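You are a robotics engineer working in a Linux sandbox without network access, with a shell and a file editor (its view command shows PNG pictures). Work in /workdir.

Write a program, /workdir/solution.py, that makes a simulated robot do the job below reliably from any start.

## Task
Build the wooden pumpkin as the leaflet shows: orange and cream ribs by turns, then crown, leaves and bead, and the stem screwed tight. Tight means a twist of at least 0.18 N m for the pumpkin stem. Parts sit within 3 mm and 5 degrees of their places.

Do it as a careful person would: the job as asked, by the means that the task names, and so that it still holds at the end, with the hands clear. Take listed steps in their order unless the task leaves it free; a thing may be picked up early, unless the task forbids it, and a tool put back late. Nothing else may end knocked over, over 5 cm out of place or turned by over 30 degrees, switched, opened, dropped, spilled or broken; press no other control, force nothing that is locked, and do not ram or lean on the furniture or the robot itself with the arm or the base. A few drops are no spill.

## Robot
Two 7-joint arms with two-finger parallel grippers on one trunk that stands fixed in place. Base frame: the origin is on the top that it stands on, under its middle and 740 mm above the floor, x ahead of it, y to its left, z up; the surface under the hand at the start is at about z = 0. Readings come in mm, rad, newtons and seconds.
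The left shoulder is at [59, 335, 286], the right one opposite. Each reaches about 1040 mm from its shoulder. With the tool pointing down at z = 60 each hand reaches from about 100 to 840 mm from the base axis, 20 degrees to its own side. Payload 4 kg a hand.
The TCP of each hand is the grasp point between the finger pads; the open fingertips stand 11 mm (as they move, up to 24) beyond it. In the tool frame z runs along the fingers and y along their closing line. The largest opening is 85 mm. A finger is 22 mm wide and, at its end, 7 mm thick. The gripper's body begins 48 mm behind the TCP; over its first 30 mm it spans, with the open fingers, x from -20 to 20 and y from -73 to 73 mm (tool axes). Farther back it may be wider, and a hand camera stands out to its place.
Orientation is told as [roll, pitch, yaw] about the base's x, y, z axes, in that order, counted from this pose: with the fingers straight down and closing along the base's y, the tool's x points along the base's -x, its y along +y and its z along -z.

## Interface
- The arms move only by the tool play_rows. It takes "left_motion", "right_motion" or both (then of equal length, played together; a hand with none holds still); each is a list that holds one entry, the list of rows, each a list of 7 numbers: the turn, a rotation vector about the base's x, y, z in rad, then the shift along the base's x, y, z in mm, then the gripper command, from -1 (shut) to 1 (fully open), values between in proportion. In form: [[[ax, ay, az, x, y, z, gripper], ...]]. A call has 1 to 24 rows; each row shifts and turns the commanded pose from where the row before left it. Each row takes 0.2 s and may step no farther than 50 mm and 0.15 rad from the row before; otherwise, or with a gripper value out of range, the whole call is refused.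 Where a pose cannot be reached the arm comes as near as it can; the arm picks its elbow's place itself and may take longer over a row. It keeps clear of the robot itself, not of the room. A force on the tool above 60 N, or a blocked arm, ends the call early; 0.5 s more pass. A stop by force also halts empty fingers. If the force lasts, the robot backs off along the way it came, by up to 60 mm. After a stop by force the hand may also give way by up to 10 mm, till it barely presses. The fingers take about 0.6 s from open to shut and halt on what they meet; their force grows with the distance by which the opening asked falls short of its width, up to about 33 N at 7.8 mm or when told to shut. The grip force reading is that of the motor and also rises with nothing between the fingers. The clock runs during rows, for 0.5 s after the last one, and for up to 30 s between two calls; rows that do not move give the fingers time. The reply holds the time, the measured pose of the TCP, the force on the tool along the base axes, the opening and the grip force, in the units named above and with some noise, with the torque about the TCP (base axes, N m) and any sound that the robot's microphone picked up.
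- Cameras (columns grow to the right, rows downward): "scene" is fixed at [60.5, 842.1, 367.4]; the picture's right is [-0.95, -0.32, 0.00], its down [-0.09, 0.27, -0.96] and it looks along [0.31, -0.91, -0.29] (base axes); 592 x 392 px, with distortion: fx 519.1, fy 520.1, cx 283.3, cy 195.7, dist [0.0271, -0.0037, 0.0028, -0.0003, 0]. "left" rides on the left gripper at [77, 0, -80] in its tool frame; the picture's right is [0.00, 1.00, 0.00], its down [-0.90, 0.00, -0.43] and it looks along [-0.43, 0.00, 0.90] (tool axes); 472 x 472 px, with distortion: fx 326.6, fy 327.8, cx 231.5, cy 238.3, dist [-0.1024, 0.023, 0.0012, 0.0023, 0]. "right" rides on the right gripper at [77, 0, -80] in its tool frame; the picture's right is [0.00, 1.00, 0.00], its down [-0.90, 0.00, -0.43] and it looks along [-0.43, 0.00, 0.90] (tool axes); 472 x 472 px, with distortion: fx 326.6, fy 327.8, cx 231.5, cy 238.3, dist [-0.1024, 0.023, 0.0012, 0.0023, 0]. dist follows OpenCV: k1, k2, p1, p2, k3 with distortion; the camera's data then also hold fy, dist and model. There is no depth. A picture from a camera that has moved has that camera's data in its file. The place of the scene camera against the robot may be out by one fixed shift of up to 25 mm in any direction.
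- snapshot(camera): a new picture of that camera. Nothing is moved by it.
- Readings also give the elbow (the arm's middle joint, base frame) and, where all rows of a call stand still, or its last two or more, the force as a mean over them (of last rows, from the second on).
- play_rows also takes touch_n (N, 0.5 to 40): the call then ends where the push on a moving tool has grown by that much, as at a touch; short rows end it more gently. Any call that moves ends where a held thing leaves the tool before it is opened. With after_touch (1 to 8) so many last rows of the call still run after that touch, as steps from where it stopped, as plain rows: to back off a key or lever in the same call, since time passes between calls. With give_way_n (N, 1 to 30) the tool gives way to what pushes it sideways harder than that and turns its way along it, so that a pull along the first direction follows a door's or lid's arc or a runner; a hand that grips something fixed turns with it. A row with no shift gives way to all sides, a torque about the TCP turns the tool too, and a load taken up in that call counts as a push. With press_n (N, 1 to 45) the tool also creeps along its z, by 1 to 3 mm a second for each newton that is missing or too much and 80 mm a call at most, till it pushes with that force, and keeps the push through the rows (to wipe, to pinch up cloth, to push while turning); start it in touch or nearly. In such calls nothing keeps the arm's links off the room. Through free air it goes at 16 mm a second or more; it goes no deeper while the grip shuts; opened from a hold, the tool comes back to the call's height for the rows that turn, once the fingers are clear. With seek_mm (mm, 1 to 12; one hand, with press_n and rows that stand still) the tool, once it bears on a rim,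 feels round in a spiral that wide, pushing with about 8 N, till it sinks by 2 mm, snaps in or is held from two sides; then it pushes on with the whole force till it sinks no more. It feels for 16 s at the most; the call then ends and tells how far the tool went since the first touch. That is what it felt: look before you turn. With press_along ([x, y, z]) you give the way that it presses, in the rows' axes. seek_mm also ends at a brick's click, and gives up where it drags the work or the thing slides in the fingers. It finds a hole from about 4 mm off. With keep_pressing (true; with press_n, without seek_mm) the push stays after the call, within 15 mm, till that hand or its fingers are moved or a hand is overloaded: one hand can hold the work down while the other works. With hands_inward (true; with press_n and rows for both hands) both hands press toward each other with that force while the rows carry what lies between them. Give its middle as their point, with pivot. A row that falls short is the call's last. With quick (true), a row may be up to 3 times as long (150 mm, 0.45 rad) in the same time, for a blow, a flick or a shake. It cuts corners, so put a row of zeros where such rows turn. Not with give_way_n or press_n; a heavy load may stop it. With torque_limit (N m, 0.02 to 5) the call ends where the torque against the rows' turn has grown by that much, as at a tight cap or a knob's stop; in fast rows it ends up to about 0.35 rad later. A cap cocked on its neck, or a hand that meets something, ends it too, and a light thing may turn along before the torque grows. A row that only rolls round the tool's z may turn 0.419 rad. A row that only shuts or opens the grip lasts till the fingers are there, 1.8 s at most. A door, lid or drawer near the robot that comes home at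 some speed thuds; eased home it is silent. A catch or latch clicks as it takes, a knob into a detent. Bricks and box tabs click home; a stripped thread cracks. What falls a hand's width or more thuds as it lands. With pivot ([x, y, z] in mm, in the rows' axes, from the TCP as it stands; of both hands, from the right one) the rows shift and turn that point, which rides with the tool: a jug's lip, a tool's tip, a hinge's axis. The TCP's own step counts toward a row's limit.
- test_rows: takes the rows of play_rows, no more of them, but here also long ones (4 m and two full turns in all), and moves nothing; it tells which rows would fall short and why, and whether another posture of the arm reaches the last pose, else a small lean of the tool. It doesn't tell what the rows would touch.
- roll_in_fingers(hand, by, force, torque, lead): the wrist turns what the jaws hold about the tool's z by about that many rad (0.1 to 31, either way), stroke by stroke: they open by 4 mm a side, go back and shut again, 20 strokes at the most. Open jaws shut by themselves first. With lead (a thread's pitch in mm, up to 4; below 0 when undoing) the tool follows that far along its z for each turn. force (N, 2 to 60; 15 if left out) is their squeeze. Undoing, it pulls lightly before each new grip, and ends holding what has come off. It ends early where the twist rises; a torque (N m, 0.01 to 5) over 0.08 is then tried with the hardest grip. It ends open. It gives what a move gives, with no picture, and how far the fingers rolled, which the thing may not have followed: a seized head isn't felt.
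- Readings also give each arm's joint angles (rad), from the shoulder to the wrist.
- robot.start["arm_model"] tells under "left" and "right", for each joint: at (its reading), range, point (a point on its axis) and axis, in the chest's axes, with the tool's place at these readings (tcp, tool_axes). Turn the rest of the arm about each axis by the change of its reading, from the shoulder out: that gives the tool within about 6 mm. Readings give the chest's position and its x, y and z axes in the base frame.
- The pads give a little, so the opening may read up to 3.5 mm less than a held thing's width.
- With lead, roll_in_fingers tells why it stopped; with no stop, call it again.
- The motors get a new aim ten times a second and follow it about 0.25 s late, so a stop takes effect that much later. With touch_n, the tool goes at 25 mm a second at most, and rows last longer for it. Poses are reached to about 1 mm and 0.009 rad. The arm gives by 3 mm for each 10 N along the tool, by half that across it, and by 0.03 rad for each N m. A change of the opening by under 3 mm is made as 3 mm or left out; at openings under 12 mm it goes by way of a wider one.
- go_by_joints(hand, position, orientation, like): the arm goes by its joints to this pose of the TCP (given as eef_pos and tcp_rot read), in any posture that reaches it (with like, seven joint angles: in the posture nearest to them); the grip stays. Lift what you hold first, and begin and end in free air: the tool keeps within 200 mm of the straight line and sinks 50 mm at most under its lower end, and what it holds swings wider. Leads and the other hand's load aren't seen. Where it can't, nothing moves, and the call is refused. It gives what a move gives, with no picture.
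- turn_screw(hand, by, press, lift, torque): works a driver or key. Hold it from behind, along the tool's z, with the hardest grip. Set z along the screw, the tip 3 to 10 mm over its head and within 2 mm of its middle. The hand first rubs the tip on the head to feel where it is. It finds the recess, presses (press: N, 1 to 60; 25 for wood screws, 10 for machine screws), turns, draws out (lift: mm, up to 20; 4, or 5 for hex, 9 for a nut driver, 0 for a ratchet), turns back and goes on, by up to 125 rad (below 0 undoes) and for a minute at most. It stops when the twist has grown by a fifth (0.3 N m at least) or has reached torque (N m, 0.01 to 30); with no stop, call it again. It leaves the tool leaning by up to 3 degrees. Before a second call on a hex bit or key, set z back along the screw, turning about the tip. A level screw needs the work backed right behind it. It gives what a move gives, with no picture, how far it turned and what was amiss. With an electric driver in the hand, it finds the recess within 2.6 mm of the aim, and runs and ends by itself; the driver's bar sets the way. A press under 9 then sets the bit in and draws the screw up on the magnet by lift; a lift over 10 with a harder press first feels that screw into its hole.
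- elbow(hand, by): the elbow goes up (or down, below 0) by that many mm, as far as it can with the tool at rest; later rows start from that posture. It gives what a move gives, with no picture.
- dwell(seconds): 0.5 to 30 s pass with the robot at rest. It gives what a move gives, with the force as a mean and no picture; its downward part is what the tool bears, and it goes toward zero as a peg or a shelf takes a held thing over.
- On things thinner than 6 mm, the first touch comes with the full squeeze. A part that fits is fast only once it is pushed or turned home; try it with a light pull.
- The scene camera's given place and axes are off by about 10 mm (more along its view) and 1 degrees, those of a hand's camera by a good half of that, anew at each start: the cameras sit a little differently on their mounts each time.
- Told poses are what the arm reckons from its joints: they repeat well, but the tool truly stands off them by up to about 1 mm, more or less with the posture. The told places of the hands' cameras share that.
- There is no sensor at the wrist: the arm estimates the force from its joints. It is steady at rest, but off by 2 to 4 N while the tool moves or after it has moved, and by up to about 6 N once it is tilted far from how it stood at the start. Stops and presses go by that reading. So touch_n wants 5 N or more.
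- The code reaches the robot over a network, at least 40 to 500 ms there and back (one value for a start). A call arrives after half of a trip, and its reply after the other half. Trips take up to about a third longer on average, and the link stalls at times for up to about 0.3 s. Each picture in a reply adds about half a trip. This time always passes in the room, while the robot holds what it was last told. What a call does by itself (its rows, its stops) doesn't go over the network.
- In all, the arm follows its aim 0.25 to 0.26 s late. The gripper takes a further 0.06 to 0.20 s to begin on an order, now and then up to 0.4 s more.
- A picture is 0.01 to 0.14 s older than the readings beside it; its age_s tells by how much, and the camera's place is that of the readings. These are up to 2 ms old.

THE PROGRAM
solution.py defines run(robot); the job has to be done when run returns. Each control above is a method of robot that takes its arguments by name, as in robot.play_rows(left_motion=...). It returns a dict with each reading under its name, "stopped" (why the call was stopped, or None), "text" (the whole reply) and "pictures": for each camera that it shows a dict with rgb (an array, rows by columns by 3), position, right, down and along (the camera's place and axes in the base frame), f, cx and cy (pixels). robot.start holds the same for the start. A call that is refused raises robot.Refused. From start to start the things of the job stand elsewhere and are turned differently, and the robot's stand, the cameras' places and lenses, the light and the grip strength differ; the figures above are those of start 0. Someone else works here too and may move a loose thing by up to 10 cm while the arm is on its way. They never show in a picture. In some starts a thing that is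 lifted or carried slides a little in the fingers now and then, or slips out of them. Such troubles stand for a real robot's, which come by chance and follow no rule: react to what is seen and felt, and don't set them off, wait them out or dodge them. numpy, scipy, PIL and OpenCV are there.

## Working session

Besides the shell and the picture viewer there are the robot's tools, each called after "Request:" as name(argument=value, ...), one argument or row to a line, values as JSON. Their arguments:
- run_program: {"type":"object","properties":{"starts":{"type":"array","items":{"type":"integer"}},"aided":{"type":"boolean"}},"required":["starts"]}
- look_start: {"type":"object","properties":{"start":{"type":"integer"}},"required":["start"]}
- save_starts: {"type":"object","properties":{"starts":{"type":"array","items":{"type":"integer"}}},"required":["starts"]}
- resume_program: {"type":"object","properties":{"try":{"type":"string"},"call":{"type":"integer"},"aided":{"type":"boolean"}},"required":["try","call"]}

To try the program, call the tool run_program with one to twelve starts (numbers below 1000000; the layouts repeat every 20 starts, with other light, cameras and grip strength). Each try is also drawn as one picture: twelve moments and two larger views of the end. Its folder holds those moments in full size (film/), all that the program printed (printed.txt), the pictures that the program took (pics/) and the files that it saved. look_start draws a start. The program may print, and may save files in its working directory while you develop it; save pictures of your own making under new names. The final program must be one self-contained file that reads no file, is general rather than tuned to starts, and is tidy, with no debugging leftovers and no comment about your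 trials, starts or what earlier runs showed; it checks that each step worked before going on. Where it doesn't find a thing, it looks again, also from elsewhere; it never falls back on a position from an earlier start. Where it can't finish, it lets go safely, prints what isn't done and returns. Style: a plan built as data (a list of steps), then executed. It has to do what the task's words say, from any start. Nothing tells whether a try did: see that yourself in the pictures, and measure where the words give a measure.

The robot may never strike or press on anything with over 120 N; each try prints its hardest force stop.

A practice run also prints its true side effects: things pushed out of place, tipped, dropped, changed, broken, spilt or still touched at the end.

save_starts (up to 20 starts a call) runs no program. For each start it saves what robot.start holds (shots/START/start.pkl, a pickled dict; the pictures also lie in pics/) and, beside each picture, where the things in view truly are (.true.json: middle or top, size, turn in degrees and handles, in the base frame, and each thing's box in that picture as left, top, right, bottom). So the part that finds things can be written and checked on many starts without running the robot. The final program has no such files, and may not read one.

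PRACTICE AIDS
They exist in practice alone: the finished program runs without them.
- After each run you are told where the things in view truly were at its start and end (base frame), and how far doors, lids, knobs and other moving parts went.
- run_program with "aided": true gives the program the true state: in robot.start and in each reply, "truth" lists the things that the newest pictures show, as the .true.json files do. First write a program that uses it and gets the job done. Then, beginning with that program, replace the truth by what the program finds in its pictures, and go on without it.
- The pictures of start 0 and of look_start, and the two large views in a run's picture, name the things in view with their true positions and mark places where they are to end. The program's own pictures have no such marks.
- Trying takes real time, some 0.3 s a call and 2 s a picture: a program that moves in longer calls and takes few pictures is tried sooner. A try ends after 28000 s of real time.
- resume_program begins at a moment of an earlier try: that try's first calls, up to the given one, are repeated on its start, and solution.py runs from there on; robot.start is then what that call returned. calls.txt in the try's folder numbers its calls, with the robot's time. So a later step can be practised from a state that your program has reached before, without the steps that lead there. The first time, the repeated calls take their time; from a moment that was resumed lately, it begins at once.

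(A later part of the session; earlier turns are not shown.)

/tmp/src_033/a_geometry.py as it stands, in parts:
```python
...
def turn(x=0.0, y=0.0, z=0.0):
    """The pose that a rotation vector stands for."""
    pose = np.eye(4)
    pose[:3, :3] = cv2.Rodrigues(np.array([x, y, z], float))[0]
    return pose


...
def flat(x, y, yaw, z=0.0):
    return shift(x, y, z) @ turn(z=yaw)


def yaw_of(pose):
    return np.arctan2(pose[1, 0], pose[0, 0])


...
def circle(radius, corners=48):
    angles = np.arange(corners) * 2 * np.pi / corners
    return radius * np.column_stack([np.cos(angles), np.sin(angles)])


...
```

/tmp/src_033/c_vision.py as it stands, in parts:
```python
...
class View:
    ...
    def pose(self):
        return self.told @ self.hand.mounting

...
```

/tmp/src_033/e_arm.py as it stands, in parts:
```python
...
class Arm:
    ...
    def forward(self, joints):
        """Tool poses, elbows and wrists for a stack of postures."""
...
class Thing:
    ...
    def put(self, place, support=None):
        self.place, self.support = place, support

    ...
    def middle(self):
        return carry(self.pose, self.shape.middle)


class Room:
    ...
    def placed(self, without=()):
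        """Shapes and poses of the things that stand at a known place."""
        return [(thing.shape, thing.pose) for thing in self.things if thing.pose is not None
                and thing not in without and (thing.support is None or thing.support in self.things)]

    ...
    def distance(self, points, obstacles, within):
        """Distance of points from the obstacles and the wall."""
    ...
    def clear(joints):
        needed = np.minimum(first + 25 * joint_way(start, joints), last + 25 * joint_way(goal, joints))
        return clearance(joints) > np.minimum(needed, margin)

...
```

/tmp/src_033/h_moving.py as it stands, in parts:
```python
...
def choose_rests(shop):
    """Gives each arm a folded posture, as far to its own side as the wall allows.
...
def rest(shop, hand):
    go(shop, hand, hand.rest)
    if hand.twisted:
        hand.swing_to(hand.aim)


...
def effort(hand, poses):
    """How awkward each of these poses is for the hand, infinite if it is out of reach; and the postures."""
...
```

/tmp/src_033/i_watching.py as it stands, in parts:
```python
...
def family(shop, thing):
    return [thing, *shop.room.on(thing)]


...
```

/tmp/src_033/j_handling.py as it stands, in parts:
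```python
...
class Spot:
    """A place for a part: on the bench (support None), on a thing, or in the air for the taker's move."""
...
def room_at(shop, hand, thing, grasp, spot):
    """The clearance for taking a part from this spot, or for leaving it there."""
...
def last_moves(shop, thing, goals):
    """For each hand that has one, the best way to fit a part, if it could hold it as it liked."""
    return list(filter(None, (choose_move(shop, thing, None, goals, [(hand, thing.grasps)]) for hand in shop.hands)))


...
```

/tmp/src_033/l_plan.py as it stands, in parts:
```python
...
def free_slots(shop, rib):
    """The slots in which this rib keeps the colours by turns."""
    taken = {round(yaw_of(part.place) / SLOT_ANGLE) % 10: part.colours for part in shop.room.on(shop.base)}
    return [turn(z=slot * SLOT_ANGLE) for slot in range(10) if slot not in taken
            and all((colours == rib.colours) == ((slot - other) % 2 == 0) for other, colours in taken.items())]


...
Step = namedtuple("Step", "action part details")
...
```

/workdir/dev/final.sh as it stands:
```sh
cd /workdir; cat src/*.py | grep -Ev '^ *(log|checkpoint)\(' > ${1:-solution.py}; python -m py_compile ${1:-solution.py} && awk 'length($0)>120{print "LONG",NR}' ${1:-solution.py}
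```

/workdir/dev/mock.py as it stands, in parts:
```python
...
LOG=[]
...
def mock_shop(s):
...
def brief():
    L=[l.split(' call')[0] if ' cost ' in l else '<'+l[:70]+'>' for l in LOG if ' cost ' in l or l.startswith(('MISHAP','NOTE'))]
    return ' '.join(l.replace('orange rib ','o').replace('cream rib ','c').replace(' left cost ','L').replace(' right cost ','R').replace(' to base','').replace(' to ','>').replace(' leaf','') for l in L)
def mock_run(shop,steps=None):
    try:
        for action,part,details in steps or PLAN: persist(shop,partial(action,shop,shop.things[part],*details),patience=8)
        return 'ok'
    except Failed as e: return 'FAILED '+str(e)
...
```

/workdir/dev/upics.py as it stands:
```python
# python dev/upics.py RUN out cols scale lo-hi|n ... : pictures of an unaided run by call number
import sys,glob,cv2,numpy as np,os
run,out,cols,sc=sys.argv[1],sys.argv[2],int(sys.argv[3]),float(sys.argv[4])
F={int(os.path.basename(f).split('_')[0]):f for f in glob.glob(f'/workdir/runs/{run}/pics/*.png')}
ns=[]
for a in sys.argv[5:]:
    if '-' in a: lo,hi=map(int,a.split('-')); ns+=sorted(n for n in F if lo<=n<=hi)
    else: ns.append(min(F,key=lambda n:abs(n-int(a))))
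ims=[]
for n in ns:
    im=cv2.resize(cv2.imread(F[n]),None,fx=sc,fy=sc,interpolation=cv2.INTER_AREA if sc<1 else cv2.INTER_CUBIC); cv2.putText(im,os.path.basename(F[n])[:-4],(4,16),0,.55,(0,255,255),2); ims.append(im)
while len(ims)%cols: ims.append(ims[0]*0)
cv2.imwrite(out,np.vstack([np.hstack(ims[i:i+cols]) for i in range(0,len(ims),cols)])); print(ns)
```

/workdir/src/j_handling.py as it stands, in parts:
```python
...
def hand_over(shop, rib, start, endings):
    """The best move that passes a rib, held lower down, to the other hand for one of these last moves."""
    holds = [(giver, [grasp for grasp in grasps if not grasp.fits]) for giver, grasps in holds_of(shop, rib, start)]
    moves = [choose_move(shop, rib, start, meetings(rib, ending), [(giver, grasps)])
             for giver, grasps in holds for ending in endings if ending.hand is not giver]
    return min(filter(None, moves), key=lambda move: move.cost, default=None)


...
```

View /tmp/p.png

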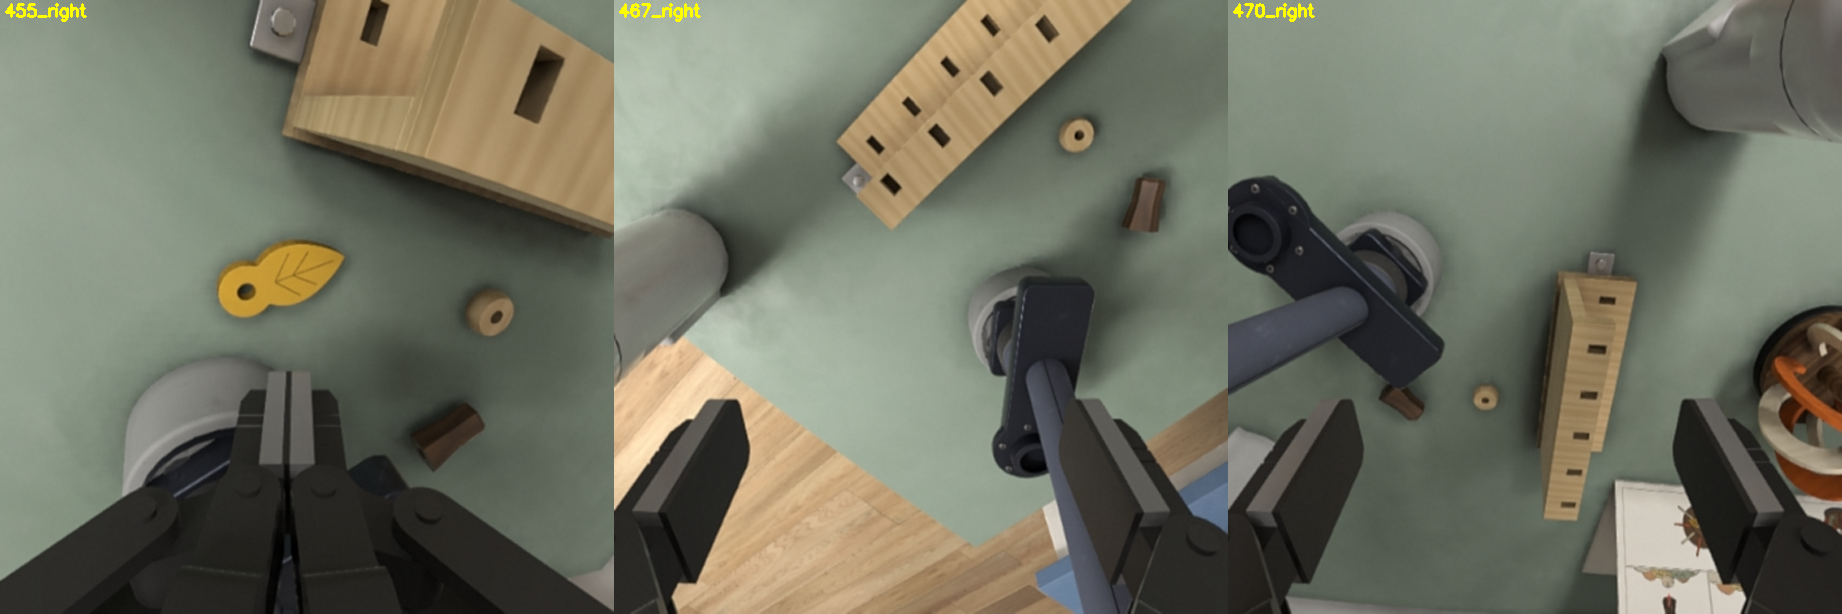

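View /tmp/q.png

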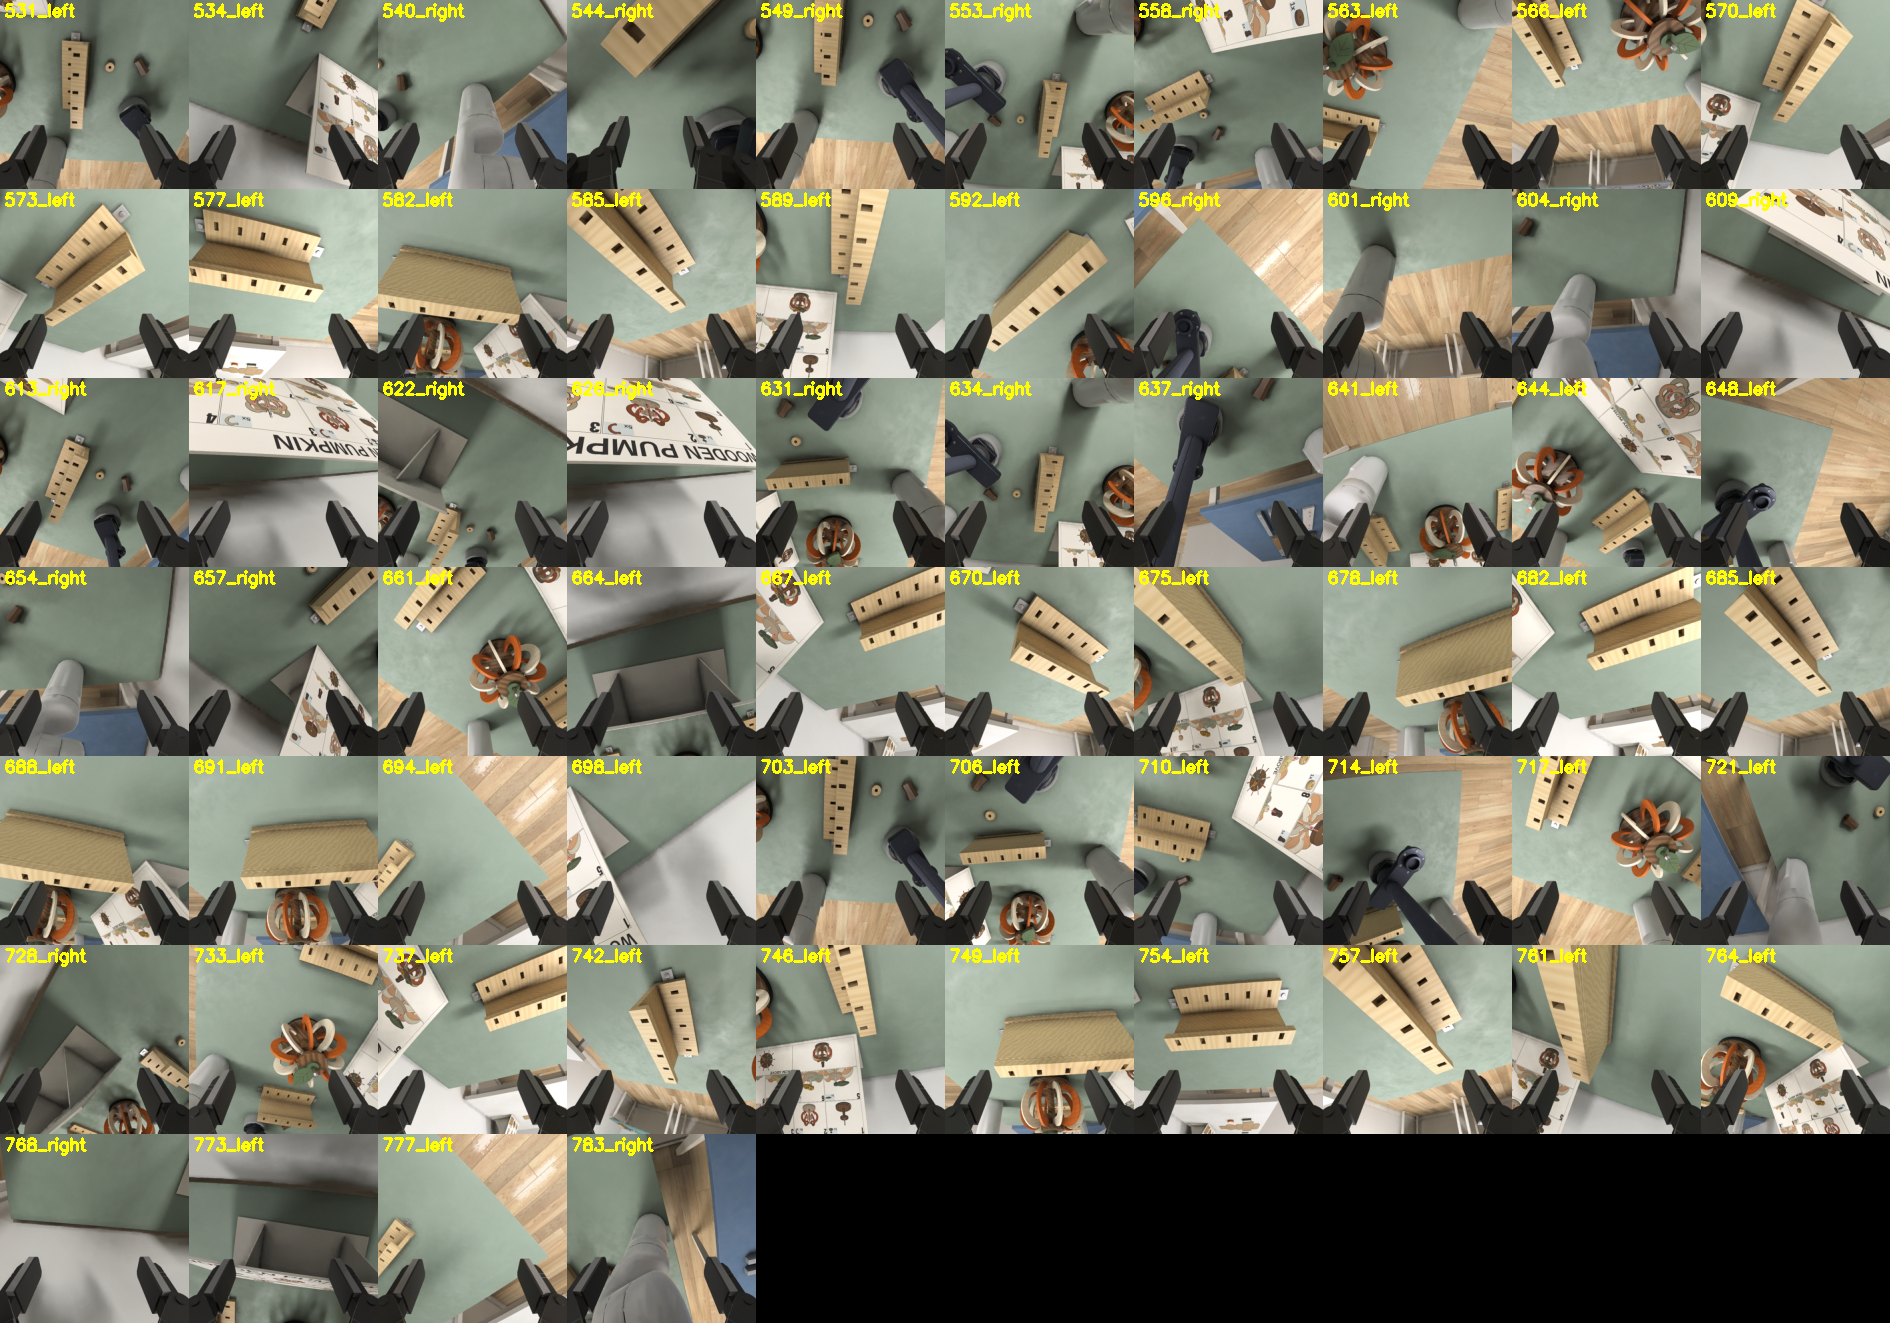

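```bash
cd /workdir && cat > solution.py <<'EOF'
def run(robot):
    print(robot.start["text"][:1500])
    def look(tag):
        r = robot.dwell(seconds=0.5); print(tag, r["right_eef_pos"], r["right_tcp_rot"], r["right_wrist_force"], r["right_width"], [l for l in r["text"].split("\n") if "sound" in l or "heard" in l])
        for cam in ("right",):
            s = robot.snapshot(camera=cam); print("   ", [(t["name"], t["centre"], t.get("tilt")) for t in s.get("truth", []) if "rib" not in t["name"]])
    look("end of press")
    for k in range(4):
        robot.play_rows(right_motion=[[[0, 0, 0, 0, 0, 3 + 10 * k, -1]] * 2]); look(f"up {k}")
EOF
```

```text
(no output)
```

Request:
resume_program(
  try="033_start270",
  call=413,
  aided=true,
)

```text
start 270: the program ran to its end; ended at 796 s after 14 calls; force stops 0; side effects: none; picture: runs/034_start270/film.png
truly, at the start (base frame, mm): pumpkin base middle [377.0, 270.0, 92.0], turned 102.0 degrees; orange rib middle [494.0, 471.0, 69.0], turned -135.0 degrees; orange rib middle [524.0, 442.0, 69.0], turned -135.0 degrees; orange rib middle [553.0, 412.0, 69.0], turned -135.0 degrees; orange rib middle [583.0, 382.0, 69.0], turned -135.0 degrees; orange rib middle [613.0, 353.0, 69.0], turned -135.0 degrees; cream rib middle [165.0, 142.0, 69.0], turned 45.0 degrees; cream rib middle [195.0, 113.0, 69.0], turned 45.0 degrees; cream rib middle [224.0, 83.0, 69.0], turned 45.0 degrees; cream rib middle [254.0, 53.0, 69.0], turned 45.0 degrees; cream rib middle [284.0, 24.0, 69.0], turned 45.0 degrees; crown disc middle [416.0, 595.0, 6.0], turned 125.0 degrees; large leaf middle [711.0, 507.0, 4.0], turned -121.0 degrees; small leaf middle [78.0, 62.0, 4.0], turned -15.0 degrees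; leaflet middle [592.0, 67.0, 133.0], turned -139.0 degrees
truly, at the end (base frame, mm): pumpkin base middle [377.0, 270.0, 92.0], turned 102.0 degrees; orange rib middle [433.0, 265.0, 79.0], turned -5.0 degrees; orange rib middle [389.0, 215.0, 79.0], turned -78.0 degrees; orange rib middle [400.0, 323.0, 79.0], turned 66.0 degrees; orange rib middle [328.0, 241.0, 79.0], turned -150.0 degrees; orange rib middle [334.0, 308.0, 79.0], turned 139.0 degrees; cream rib middle [320.0, 276.0, 79.0], turned 175.0 degrees; cream rib middle [364.0, 326.0, 79.0], turned 103.0 degrees; cream rib middle [426.0, 299.0, 79.0], turned 30.0 degrees; cream rib middle [419.0, 232.0, 79.0], turned -42.0 degrees; crown disc middle [377.0, 271.0, 140.0], turned 77.0 degrees; large leaf middle [352.0, 261.0, 150.0], turned -159.0 degrees; wooden bead middle [170.0, -31.0, 7.0], turned 41.0 degrees; pumpkin stem middle [115.0, -102.0, 12.0], turned 86.0 degrees
time: 784.4
left_eef_pos: [194.4, 563.0, 429.2]
left_tcp_rot: [-0.002, -0.005, 2.622]
left_wrist_force: [1.6, 1.2, 0.1]
left_moment: [-0.02, 0.12, -0.15]
left_width: 35.3
left_gripper_force: 0.0
left_joint angles: [-0.981, -0.105, 0.056, 1.567, 0.01, 1.679, 1.557]
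left_elbow: [30.8, 296.0, 703.9]
right_eef_pos: [23.5, 148.2, 24.1]
right_tcp_rot: [0.297, -0.037, -2.087]
right_wrist_force: [3.8, -0.7, 7.6]
right_moment: [-0.37, 0.22, -0.1]
right_width: 0.0
right_gripper_force: 30.9
right_joint angles: [1.641, 0.915, -0.23, 1.485, 0.435, 1.038, -1.021]
right_elbow: [42.0, 2.0, 543.9]
right joints allow a turn about the tool's z of: [0.873, -4.538]
chest position: [-0.1, 0.1, 285.8]
chest axes: [[1.0, 0.0, 0.0], [0.0, 1.0, 0.0], [0.0, 0.0, 1.0]]
end of press [23.5, 148.2, 24.1] [0.297, -0.037, -2.087] [3.7, -0.7, 7.8] 0.0 []
    [('pumpkin base', [377.0, 270.0, 92.0], 0), ('crown disc', [377.0, 271.0, 140.0], 0), ('large leaf', [352.0, 261.0, 150.0], 0), ('small leaf', [7.0, 3.0, 4.0], 0), ('pumpkin stem', [115.0, -102.0, 12.0], 94)]
up 0 [21.9, 148.6, 27.2] [0.297, -0.037, -2.087] [4.8, 2.2, -2.3] 0.0 []
    [('pumpkin base', [377.0, 270.0, 92.0], 0), ('crown disc', [377.0, 271.0, 140.0], 0), ('large leaf', [352.0, 261.0, 150.0], 0), ('small leaf', [7.0, 3.0, 4.0], 0), ('pumpkin stem', [115.0, -102.0, 12.0], 94)]
up 1 [22.0, 148.7, 53.4] [0.297, -0.037, -2.087] [1.1, 1.0, -1.0] 0.0 []
    [('pumpkin base', [377.0, 270.0, 92.0], 0), ('crown disc', [377.0, 271.0, 140.0], 0), ('large leaf', [352.0, 261.0, 150.0], 0), ('small leaf', [7.0, 3.0, 4.0], 0), ('wooden bead', [170.0, -31.0, 7.0], 0), ('pumpkin stem', [115.0, -102.0, 12.0], 94)]
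up 2 [22.3, 148.5, 99.0] [0.296, -0.037, -2.087] [3.9, 1.5, -2.0] 0.0 []
    [('pumpkin base', [377.0, 270.0, 92.0], 0), ('crown disc', [377.0, 271.0, 140.0], 0), ('large leaf', [352.0, 261.0, 150.0], 0), ('small leaf', [7.0, 3.0, 4.0], 0), ('wooden bead', [170.0, -31.0, 7.0], 0), ('pumpkin stem', [115.0, -102.0, 12.0], 94)]
up 3 [22.1, 148.5, 165.9] [0.297, -0.037, -2.088] [2.4, 2.6, -0.5] 0.0 []
    [('pumpkin base', [377.0, 270.0, 92.0], 0), ('crown disc', [377.0, 271.0, 140.0], 0), ('large leaf', [352.0, 261.0, 150.0], 0), ('small leaf', [7.0, 3.0, 4.0], 0), ('wooden bead', [170.0, -31.0, 7.0], 0), ('pumpkin stem', [115.0, -102.0, 12.0], 94)]
```

```bash
cd /workdir && sh dev/final.sh; cat dev/mock.py; sed -n 1,40p dev/mock2.py
```

```text
# kinematic mock: plans the whole job for true layouts (optionally with things moved), no vision, no physics
exec(open('/workdir/dev/data.py').read())
LOG=[]
def log(*a): LOG.append(' '.join(map(str,a)))
def play(self,poses,**o):
    if len(poses): self.aim=self.pose=poses[-1]; self.force=self.moment=0; self.robot.last['time']+=0.2*len(poses)+0.7
    self.width=self.opening if self.opening else getattr(self,'gw',6)
Hand.raise_elbow=lambda s:None; Hand.press=lambda s,p,*a,**k:s.play(p); Hand.play=play; Hand.twisted=False; Hand.look=lambda s:None; Hand.wait=lambda s,*a:None
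measure=lambda *a:None; check_hold=lambda *a:True; true_offset=lambda *a:''; base_turned=lambda *a:True; sits=lambda *a:True
_close=close_on
def close_on(shop,thing,hand,grasp): hand.gw=grasp.width; _close(shop,thing,hand,grasp)
def enter(shop,hand,place,offset): hand.move(shop.base.pose@place@inv(hand.load.place)); return True
find_again=search=lambda *a:None; look_from_side=lambda *a:None
def mock_shop(s):
    d=pickle.load(open(f'/workdir/shots/{s%20}/start.pkl','rb')); FakeRobot.last={'time':0}; shop=Shop(FakeRobot(d)); P=truth_poses(TRUTHS[s%20])
    for n,p in P.items(): shop.things[n].put(p)
    if 'leaflet' not in P: c=P['cream rack']; shop.things['leaflet'].put(c@shift(290,-200)@turn(z=-np.pi/2))
    u=-P['cream rack'][:3,1]; mid=P['cream rack'][:3,3]+P['cream rack'][:3,0]*290.5; v=np.cross((0,0,1),u)
    shop.room.wall=np.append(u,u@mid+475); shop.room.bench=anticlockwise(np.array([mid+a*u+b*v for a,b in ((-365,-700),(480,-700),(480,700),(-365,700))])[:,:2])
    choose_rests(shop)
    for h in shop.hands: h.aim=h.pose=h.arm.forward(h.rest[None])[0][0]
    return shop
def brief():
    L=[l.split(' call')[0] if ' cost ' in l else '<'+l[:70]+'>' for l in LOG if ' cost ' in l or l.startswith(('MISHAP','NOTE'))]
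    return ' '.join(l.replace('orange rib ','o').replace('cream rib ','c').replace(' left cost ','L').replace(' right cost ','R').replace(' to base','').replace(' to ','>').replace(' leaf','') for l in L)
def mock_run(shop,steps=None):
    try:
        for action,part,details in steps or PLAN: persist(shop,partial(action,shop,shop.things[part],*details),patience=8)
        return 'ok'
    except Failed as e: return 'FAILED '+str(e)
if __name__=='__main__':
  for s in map(int,sys.argv[1:]):
    LOG.clear(); shop=mock_shop(s); t0=time.time(); res=mock_run(shop)
    print(s,res,round(time.time()-t0),'s sim',round(shop.robot.last['time']),'|',brief(),flush=True)
# fallen ribs (rocker, flat, anywhere) -> can the planner finish?
__name__='x'; exec(open('/workdir/dev/mock.py').read())
ROCKER=turn(y=radians(86)); ROCKER=shift(z=-carry(ROCKER,RIB.edges.point)[:,2].min())@shift(*-carry(ROCKER,RIB.middle)[:2])@ROCKER
mode=sys.argv[1]
for s in map(int,sys.argv[2:]):
  rng=np.random.default_rng(s)
  for rep in range(3):
    LOG.clear(); shop=mock_shop(s); n=int(rng.integers(0,10)); names=[st.part for st in PLAN[:10]]
    for k,nm in enumerate(names[:n]): shop.things[nm].put(turn(z=((2*k+(k>4))%10)*SLOT_ANGLE),shop.base); shop.things[nm].seat=Spot(shop.things[nm].place,shop.base)
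    t=shop.things[names[n]]; a,b=t.middle,shop.base.middle
    while True:
        p=a+(b-a)*rng.uniform()+rng.normal(size=3)*80; P=flat(*p[:2],rng.uniform(0,7))@(ROCKER if mode=='r' else RIB_LYING[rng.integers(2)])
        pts=carry(P,RIB.points)
        if shop.room.distance(pts,shop.room.placed([t])+shop.room.fixed,30).min()>1: break
    t.put(P); t0=time.time(); d=shop.room.distance(pts,shop.room.placed([t])+shop.room.fixed,90).min()
    res=mock_run(shop,[PLAN[n]]); print(s,n,p[:2].round(),'gap',round(d),res,round(time.time()-t0),'s |',brief(),flush=True)
```

```bash
cd /workdir && cat > dev/m5.py <<'EOF'
__name__='x'; exec(open('/workdir/dev/mock.py').read())
shop=mock_shop(3); shop.base.put(flat(141,-134,radians(-55)))
print([ (n,t.middle.round()) for n,t in shop.things.items() if 'cream' in n])
for k,a in enumerate((53,-19,-163,-91,125)): t=shop.things[f'orange rib {k+1}']; t.put(turn(z=radians(a+55)),shop.base); t.seat=Spot(t.place,shop.base)
left=min([shop.things[f'cream rib {k}'] for k in range(1,6)],key=lambda t:t.middle[0])
for t,a in zip([shop.things[f'cream rib {k}'] for k in range(1,6) if shop.things[f'cream rib {k}'] is not left],(-55,89,17,161)): t.put(turn(z=radians(a+55)),shop.base); t.seat=Spot(t.place,shop.base)
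goals=[Spot(p,shop.base) for p in free_slots(shop,left)]; print(left.name,[np.degrees(yaw_of(g.pose)) for g in goals])
print('last moves',[(m.hand.side,m.cost) for m in last_moves(shop,left,goals)])
here=Spot(left.place,left.support)
for h in shop.hands:
    print(h.side,[(round(float(effort(h,(here.pose@g.pose)[None])[0][0]),1),round(float(room_at(shop,h,left,g,here)),1),round(float(effort(h,(goals[0].pose@g.pose)[None])[0][0]),1),round(float(room_at(shop,h,left,g,goals[0])),1)) for g in left.grasps if g.fits])
base=shop.base; ways = np.array([(0, 0, 0), *((*way, 0) for way in circle(42, 24))])
obstacles = shop.room.placed(family(shop, base)) + shop.room.fixed
print(np.minimum(shop.room.distance(base.middle + ways, obstacles, 200), 170))
print(mock_run(shop,[Step(bring,left.name,[free_slots])]),brief())
EOF
export OMP_NUM_THREADS=1; timeout 550 python dev/m5.py; python dev/upics.py 033_start263 /tmp/q.png 10 0.4 41-700
```

```text
[('cream rack', array([ 300., -302.,   55.])), ('cream rib 1', array([ 384., -284.,   70.])), ('cream rib 2', array([ 342., -284.,   70.])), ('cream rib 3', array([ 300., -284.,   70.])), ('cream rib 4', array([ 258., -284.,   70.])), ('cream rib 5', array([ 216., -284.,   70.]))]
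cream rib 5 [np.float64(-127.00000000000001)]
last moves [('left', np.float64(2.7278649840624816)), ('right', np.float64(4.25652394362649))]
left [(1.2, 20.1, 0.4, 11.2), (inf, 20.0, 0.4, -2.3), (1.2, 20.1, 0.4, -3.3), (2.1, 20.0, 0.4, -32.9), (1.3, -1.0, 0.4, 7.5), (inf, -1.0, 0.4, -2.3), (1.2, 20.1, 0.4, -19.9), (1.6, 20.0, 0.4, -45.5), (inf, -1.0, 0.3, 3.2), (inf, -1.0, 0.3, 3.2), (2.0, 20.1, 0.4, -44.2), (2.0, 6.9, 0.4, -45.5), (2.2, 8.8, 1.2, -1.0), (2.2, -8.3, 1.2, -1.0)]
right [(inf, -1.0, inf, -1.0), (inf, -1.0, inf, -1.0), (inf, -1.0, inf, -1.0), (inf, -1.0, inf, -1.0), (inf, -1.0, 1.1, 7.5), (inf, -1.0, inf, -1.0), (0.9, 20.0, inf, -1.0), (0.9, 20.1, inf, -1.0), (inf, -1.0, 0.6, 3.2), (inf, -1.0, inf, -1.0), (0.9, 20.0, inf, -1.0), (0.6, 6.9, inf, -1.0), (inf, -1.0, inf, -1.0), (0.3, -8.3, inf, -1.0)]
[128.45 114.16 125.03 135.9  125.94 114.98 104.43  95.31  88.91  86.46  88.53  94.63 103.56 114.03 125.   135.67 129.67 118.71 108.21  99.14  92.62  89.69  90.89  96.   104.13]
ok c5L3.73
[44, 53, 57, 65, 69, 73, 77, 81, 86, 94, 99, 106, 111, 114, 118, 121, 126, 130, 136, 139, 145, 149, 153, 156, 162, 175, 178, 182, 186, 190, 199, 203, 219, 223, 230, 236, 244, 248, 258, 262, 270, 275, 286, 290, 299, 303, 309, 314, 322, 326, 339, 342, 345, 350, 357, 369, 372, 375, 378, 385, 396, 399, 404, 407, 412, 421, 428, 431, 434, 437, 442, 453, 456, 459, 462, 468, 476, 489, 494, 503, 509, 521, 524, 529, 532, 539, 547, 559, 563, 572, 578, 586, 590, 600, 604, 612, 616, 627, 633, 642, 646, 652]
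```

View /tmp/q.png

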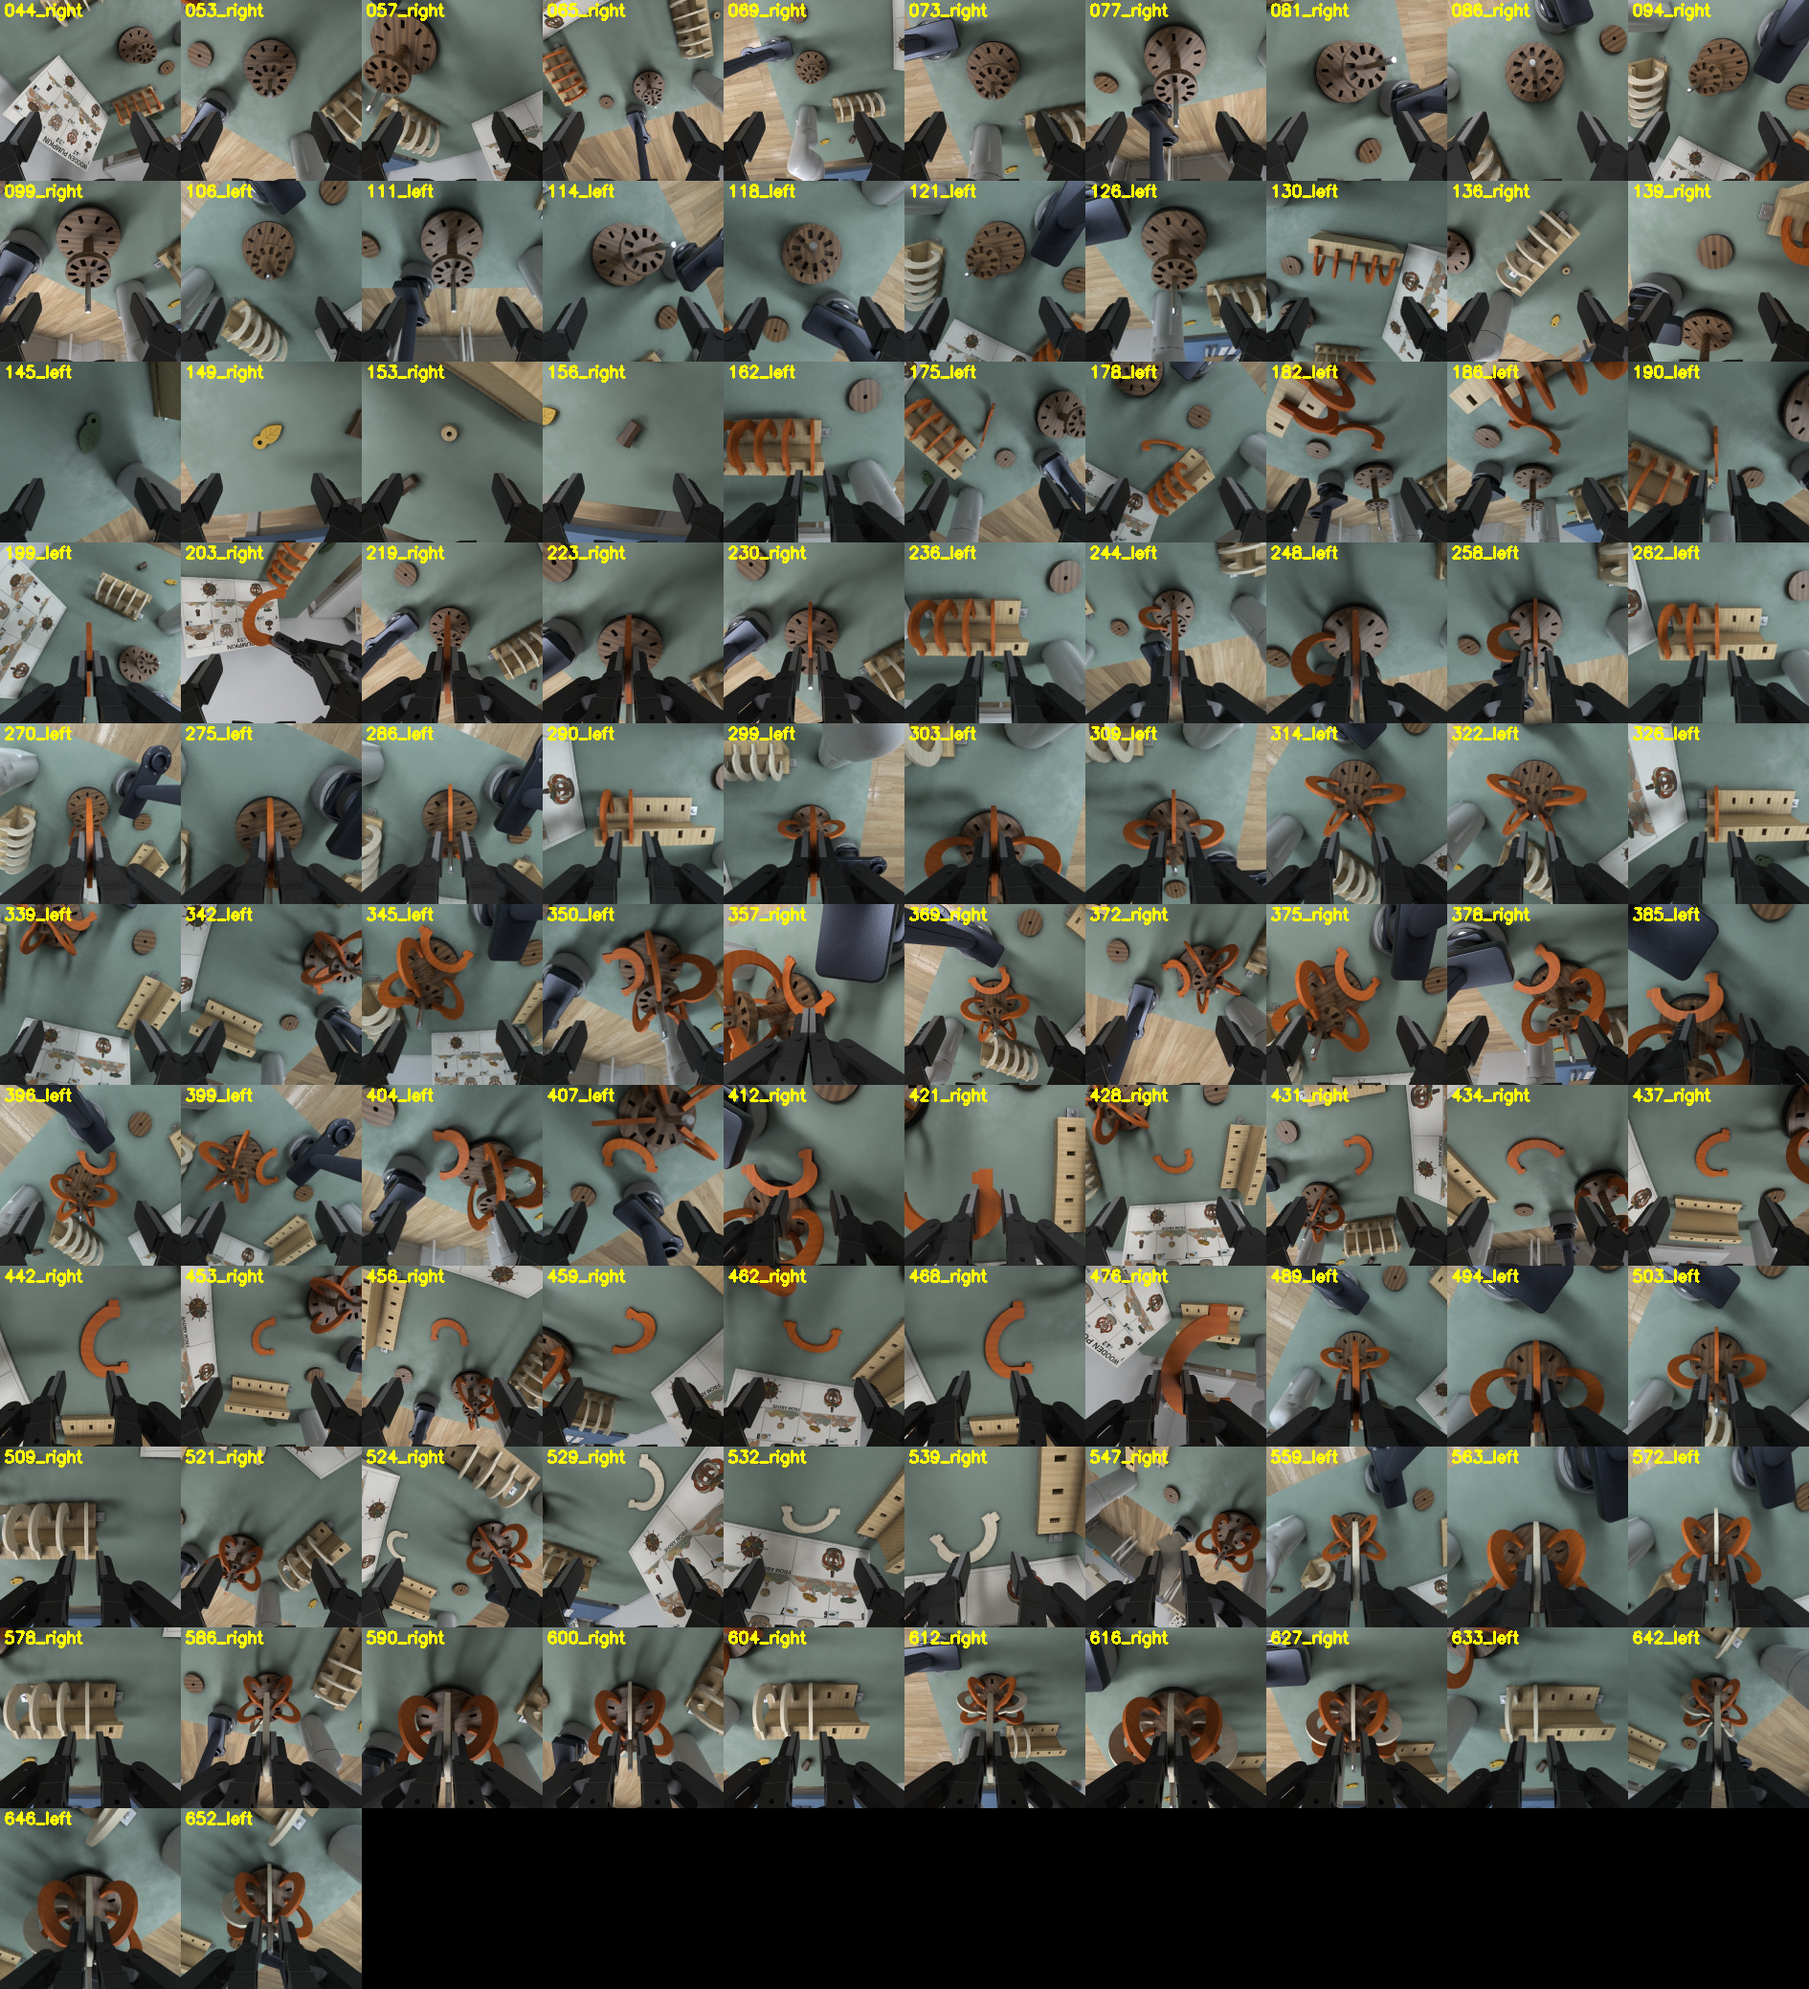

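```bash
cd /workdir && tail -12 runs/033_start263/calls.txt; for n in 633_left 642_left 652_left; do cat runs/033_start263/pics/$n.json | tr -d '\n ' | cut -c1-130; echo; done; cat >> dev/m5.py <<'EOF'
EOF
cat > dev/m6.py <<'EOF'
__name__='x'; exec(open('/workdir/dev/mock.py').read())
import json
rng=np.random.default_rng(0)
for rep in range(10):
    LOG.clear(); shop=mock_shop(3); shop.base.put(flat(141+rng.normal()*2,-134+rng.normal()*2,radians(-55))); shop.room.wall[3]-=rng.uniform(0,40); choose_rests(shop)
    for h in shop.hands: h.aim=h.pose=h.arm.forward(h.rest[None])[0][0]; h.width=16
    for k,a in enumerate((53,-19,-163,-91,125)): t=shop.things[f'orange rib {k+1}']; t.put(turn(z=radians(a+55)),shop.base); t.seat=Spot(t.place,shop.base)
    left=shop.things['cream rib 5']
    for t,a in zip([shop.things[f'cream rib {k}'] for k in range(1,5)],(-55,89,17,161)): t.put(turn(z=radians(a+55)),shop.base); t.seat=Spot(t.place,shop.base)
    goals=[Spot(p,shop.base) for p in free_slots(shop,left)]; here=Spot(left.place,left.support); h=shop.hands[0]
    print(shop.hands[1].pose[:3,3],[(round(float(effort(h,(here.pose@g.pose)[None])[0][0]),1),round(float(room_at(shop,h,left,g,here)),1),round(float(room_at(shop,h,left,g,goals[0])),1)) for g in left.grasps if g.fits][:10:2])
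    print(mock_run(shop,[Step(bring,left.name,[free_slots])]),brief())
EOF
export OMP_NUM_THREADS=1; timeout 550 python dev/m6.py; sed -n 1,66p src/e_arm.py
```

```text
588 1206.3 s play_rows
589 1208.3 s play_rows
590 1209.4 s dwell
591 1209.4 s snapshot
592 1211.0 s play_rows
593 1213.6 s play_rows
594 1214.5 s play_rows
595 1216.1 s play_rows
596 1217.2 s dwell
597 1217.3 s snapshot
598 1252.9 s play_rows
599 1255.1 s play_rows
{"position":[257.6,-164.6,277.4],"right":[1.0,-0.0022,0.0048],"down":[-0.0046,-0.8172,0.5764],"along":[0.0027,-0.5764,-0.8172],"f"

{"position":[242.7,-279.8,393.1],"right":[-0.819,-0.5738,0.0019],"down":[-0.4689,0.6712,0.5742],"along":[-0.3308,0.4693,-0.8188],"

{"position":[239.5,-274.9,288.4],"right":[-0.8231,-0.5678,-0.0007],"down":[-0.4643,0.6726,0.5762],"along":[-0.3267,0.4746,-0.8173]

[ 195.09 -563.73  430.  ] [(1.2, 19.7, 11.2), (1.2, 19.7, -3.6), (1.3, -1.0, 7.5), (1.2, 19.7, -20.2), (inf, -1.0, 3.2)]
ok c5L3.74
[ 195.09 -563.73  430.  ] [(1.2, 19.2, 11.2), (1.2, 19.2, -1.0), (1.3, -1.0, 7.5), (1.2, 19.2, -21.0), (inf, -1.0, 3.2)]
ok c5L3.74
[ 195.09 -563.73  430.  ] [(1.2, 19.8, 11.2), (1.2, 19.8, -1.8), (1.3, -1.0, 7.5), (1.2, 19.8, -18.5), (inf, -1.0, 3.2)]
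ok c5L3.73
[ 195.09 -563.73  430.  ] [(1.2, 21.2, 11.2), (1.2, 21.2, -0.5), (1.3, -1.0, 7.5), (1.2, 20.7, -20.6), (inf, -1.0, 3.2)]
ok c5L3.74
[ 195.09 -563.73  430.  ] [(1.2, 22.5, 11.2), (1.2, 21.6, -2.7), (1.3, -1.0, 7.5), (1.2, 20.7, -19.4), (inf, -1.0, 3.2)]
ok c5L3.74
[ 195.09 -563.73  430.  ] [(1.2, 20.4, 11.2), (1.2, 20.4, -0.6), (1.3, -1.0, 7.5), (1.2, 20.4, -20.7), (inf, -1.0, 3.2)]
ok c5L3.74
[ 195.09 -563.73  430.  ] [(1.2, 21.1, 11.2), (1.2, 21.1, -1.4), (1.3, -1.0, 7.5), (1.2, 20.7, -18.0), (inf, -1.0, 3.2)]
ok c5L3.72
[ 195.09 -563.73  430.  ] [(1.2, 17.2, 11.2), (1.2, 17.2, -1.0), (1.3, -1.0, 7.5), (1.2, 17.2, -21.7), (inf, -1.0, 3.2)]
ok c5L3.74
[ 195.09 -563.73  430.  ] [(1.2, 19.0, 11.2), (1.2, 19.0, -3.6), (1.3, -1.0, 7.5), (1.2, 19.0, -20.0), (inf, -1.0, 3.2)]
ok c5L3.73
[ 195.09 -563.73  430.  ] [(1.2, 20.8, 11.2), (1.2, 20.8, -0.3), (1.3, -1.0, 7.5), (1.2, 20.7, -20.4), (inf, -1.0, 3.2)]
ok c5L3.74

# ------------------------------------------------------------------ arms, obstacles and free ways

class Arm:
    """The kinematics of one arm. Postures are planned with the elbow straight above the arm's line."""

    def __init__(self, model, chest):
        rest, points, axes = chest.copy(), [], []
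        for angle, point, axis in zip(model["at"], np.array(model["point"]), unit(np.array(model["axis"]))):
            points.append(carry(rest, point))
            axes.append(rest[:3, :3] @ axis)
            rest = rest @ shift(*point) @ turn(*(-angle * axis)) @ shift(*-point)
        self.shoulder = np.append(points[0][:2], points[1][2])
        self.lengths = np.diff([points[1][2], points[3][2], points[5][2], carry(rest, model["tcp"])[2]])
        self.signs = np.sign(np.sum(axes, axis=1))
        self.tool_turn = np.eye(4)
        self.tool_turn[:3, :3] = Rotation.from_matrix(rest[:3, :3] @ np.transpose(model["tool_axes"])).as_matrix()
        self.low, self.high = np.sort(np.array(model["range"]) * self.signs[:, None], axis=1).T
        self.low[3], self.low[5] = 0.3, 0.2

    def forward(self, joints):
        """Tool poses, elbows and wrists for a stack of postures."""
        upper = Rotation.from_euler("ZYZ", joints[:, :3])
        lower = upper * Rotation.from_euler("YZ", joints[:, 3:5])
        hand = lower * Rotation.from_euler("YZ", joints[:, 5:])
        elbow = self.shoulder + upper.apply([0, 0, self.lengths[0]])
        wrist = elbow + lower.apply([0, 0, self.lengths[1]])
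        poses = np.tile(np.eye(4), (len(joints), 1, 1))
        poses[:, :3, :3] = hand.as_matrix()
        poses[:, :3, 3] = wrist + hand.apply([0, 0, self.lengths[2]])
        return poses @ self.tool_turn, elbow, wrist

    def inverse(self, poses):
        """Postures for a stack of tool poses, and how many rad each keeps from the joints' ends."""
        upper, lower, hand = self.lengths
        reach = poses[:, :3, 3] - hand * poses[:, :3, 2] - self.shoulder
        cosine = ((reach ** 2).sum(1) - upper ** 2 - lower ** 2) / (2 * upper * lower)
        bend = np.arccos(np.clip(cosine, -1, 1))
        heading = np.arctan2(reach[:, 1], reach[:, 0])
        lean = (np.arctan2(norm(reach[:, :2], axis=1), reach[:, 2])
                - np.arctan2(lower * np.sin(bend), upper + lower * np.cos(bend)))
        forearm = Rotation.from_euler("ZY", np.column_stack([heading, lean + bend])).as_matrix()
        rest = forearm.transpose(0, 2, 1) @ poses[:, :3, :3] @ self.tool_turn[:3, :3].T
        joints = np.column_stack([heading, lean, 0 * lean, bend, np.arctan2(rest[:, 1, 2], rest[:, 0, 2]),
                                  np.arccos(np.clip(rest[:, 2, 2], -1, 1)), np.arctan2(rest[:, 2, 1], -rest[:, 2, 0])])
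        return joints, self.slack(joints)

    def slack(self, joints):
        return (np.minimum(joints - self.low, self.high - joints) - [0.2, 0, 0, 0, 0.3, 0.02, 0.15]).min(-1)

    def links(self, joints, true_elbow=None):
        """Tool poses, and the middles of balls (LINK_RADII) that cover the arm from the shoulder on."""
        poses, elbow, wrist = self.forward(joints)
        elbow = elbow if true_elbow is None else true_elbow[None]
        flange = poses[:, :3, 3] - 200 * poses[:, :3, 2]
        spans = [(self.shoulder, elbow, 8), (elbow, wrist, 6), (wrist, flange, 3)]
        return poses, np.stack([a + (b - a) * k / n for a, b, n in spans for k in range(1, n + 1)], 1)


LINK_RADII = np.array([52.0] * 7 + [60.0] + [50.0] * 5 + [52.0] + [42.0] * 3)
NO_POINTS = np.zeros((0, 3))

# What is around an arm: shapes with their poses, and the links of the other arm.
Around = namedtuple("Around", "shapes links")
```

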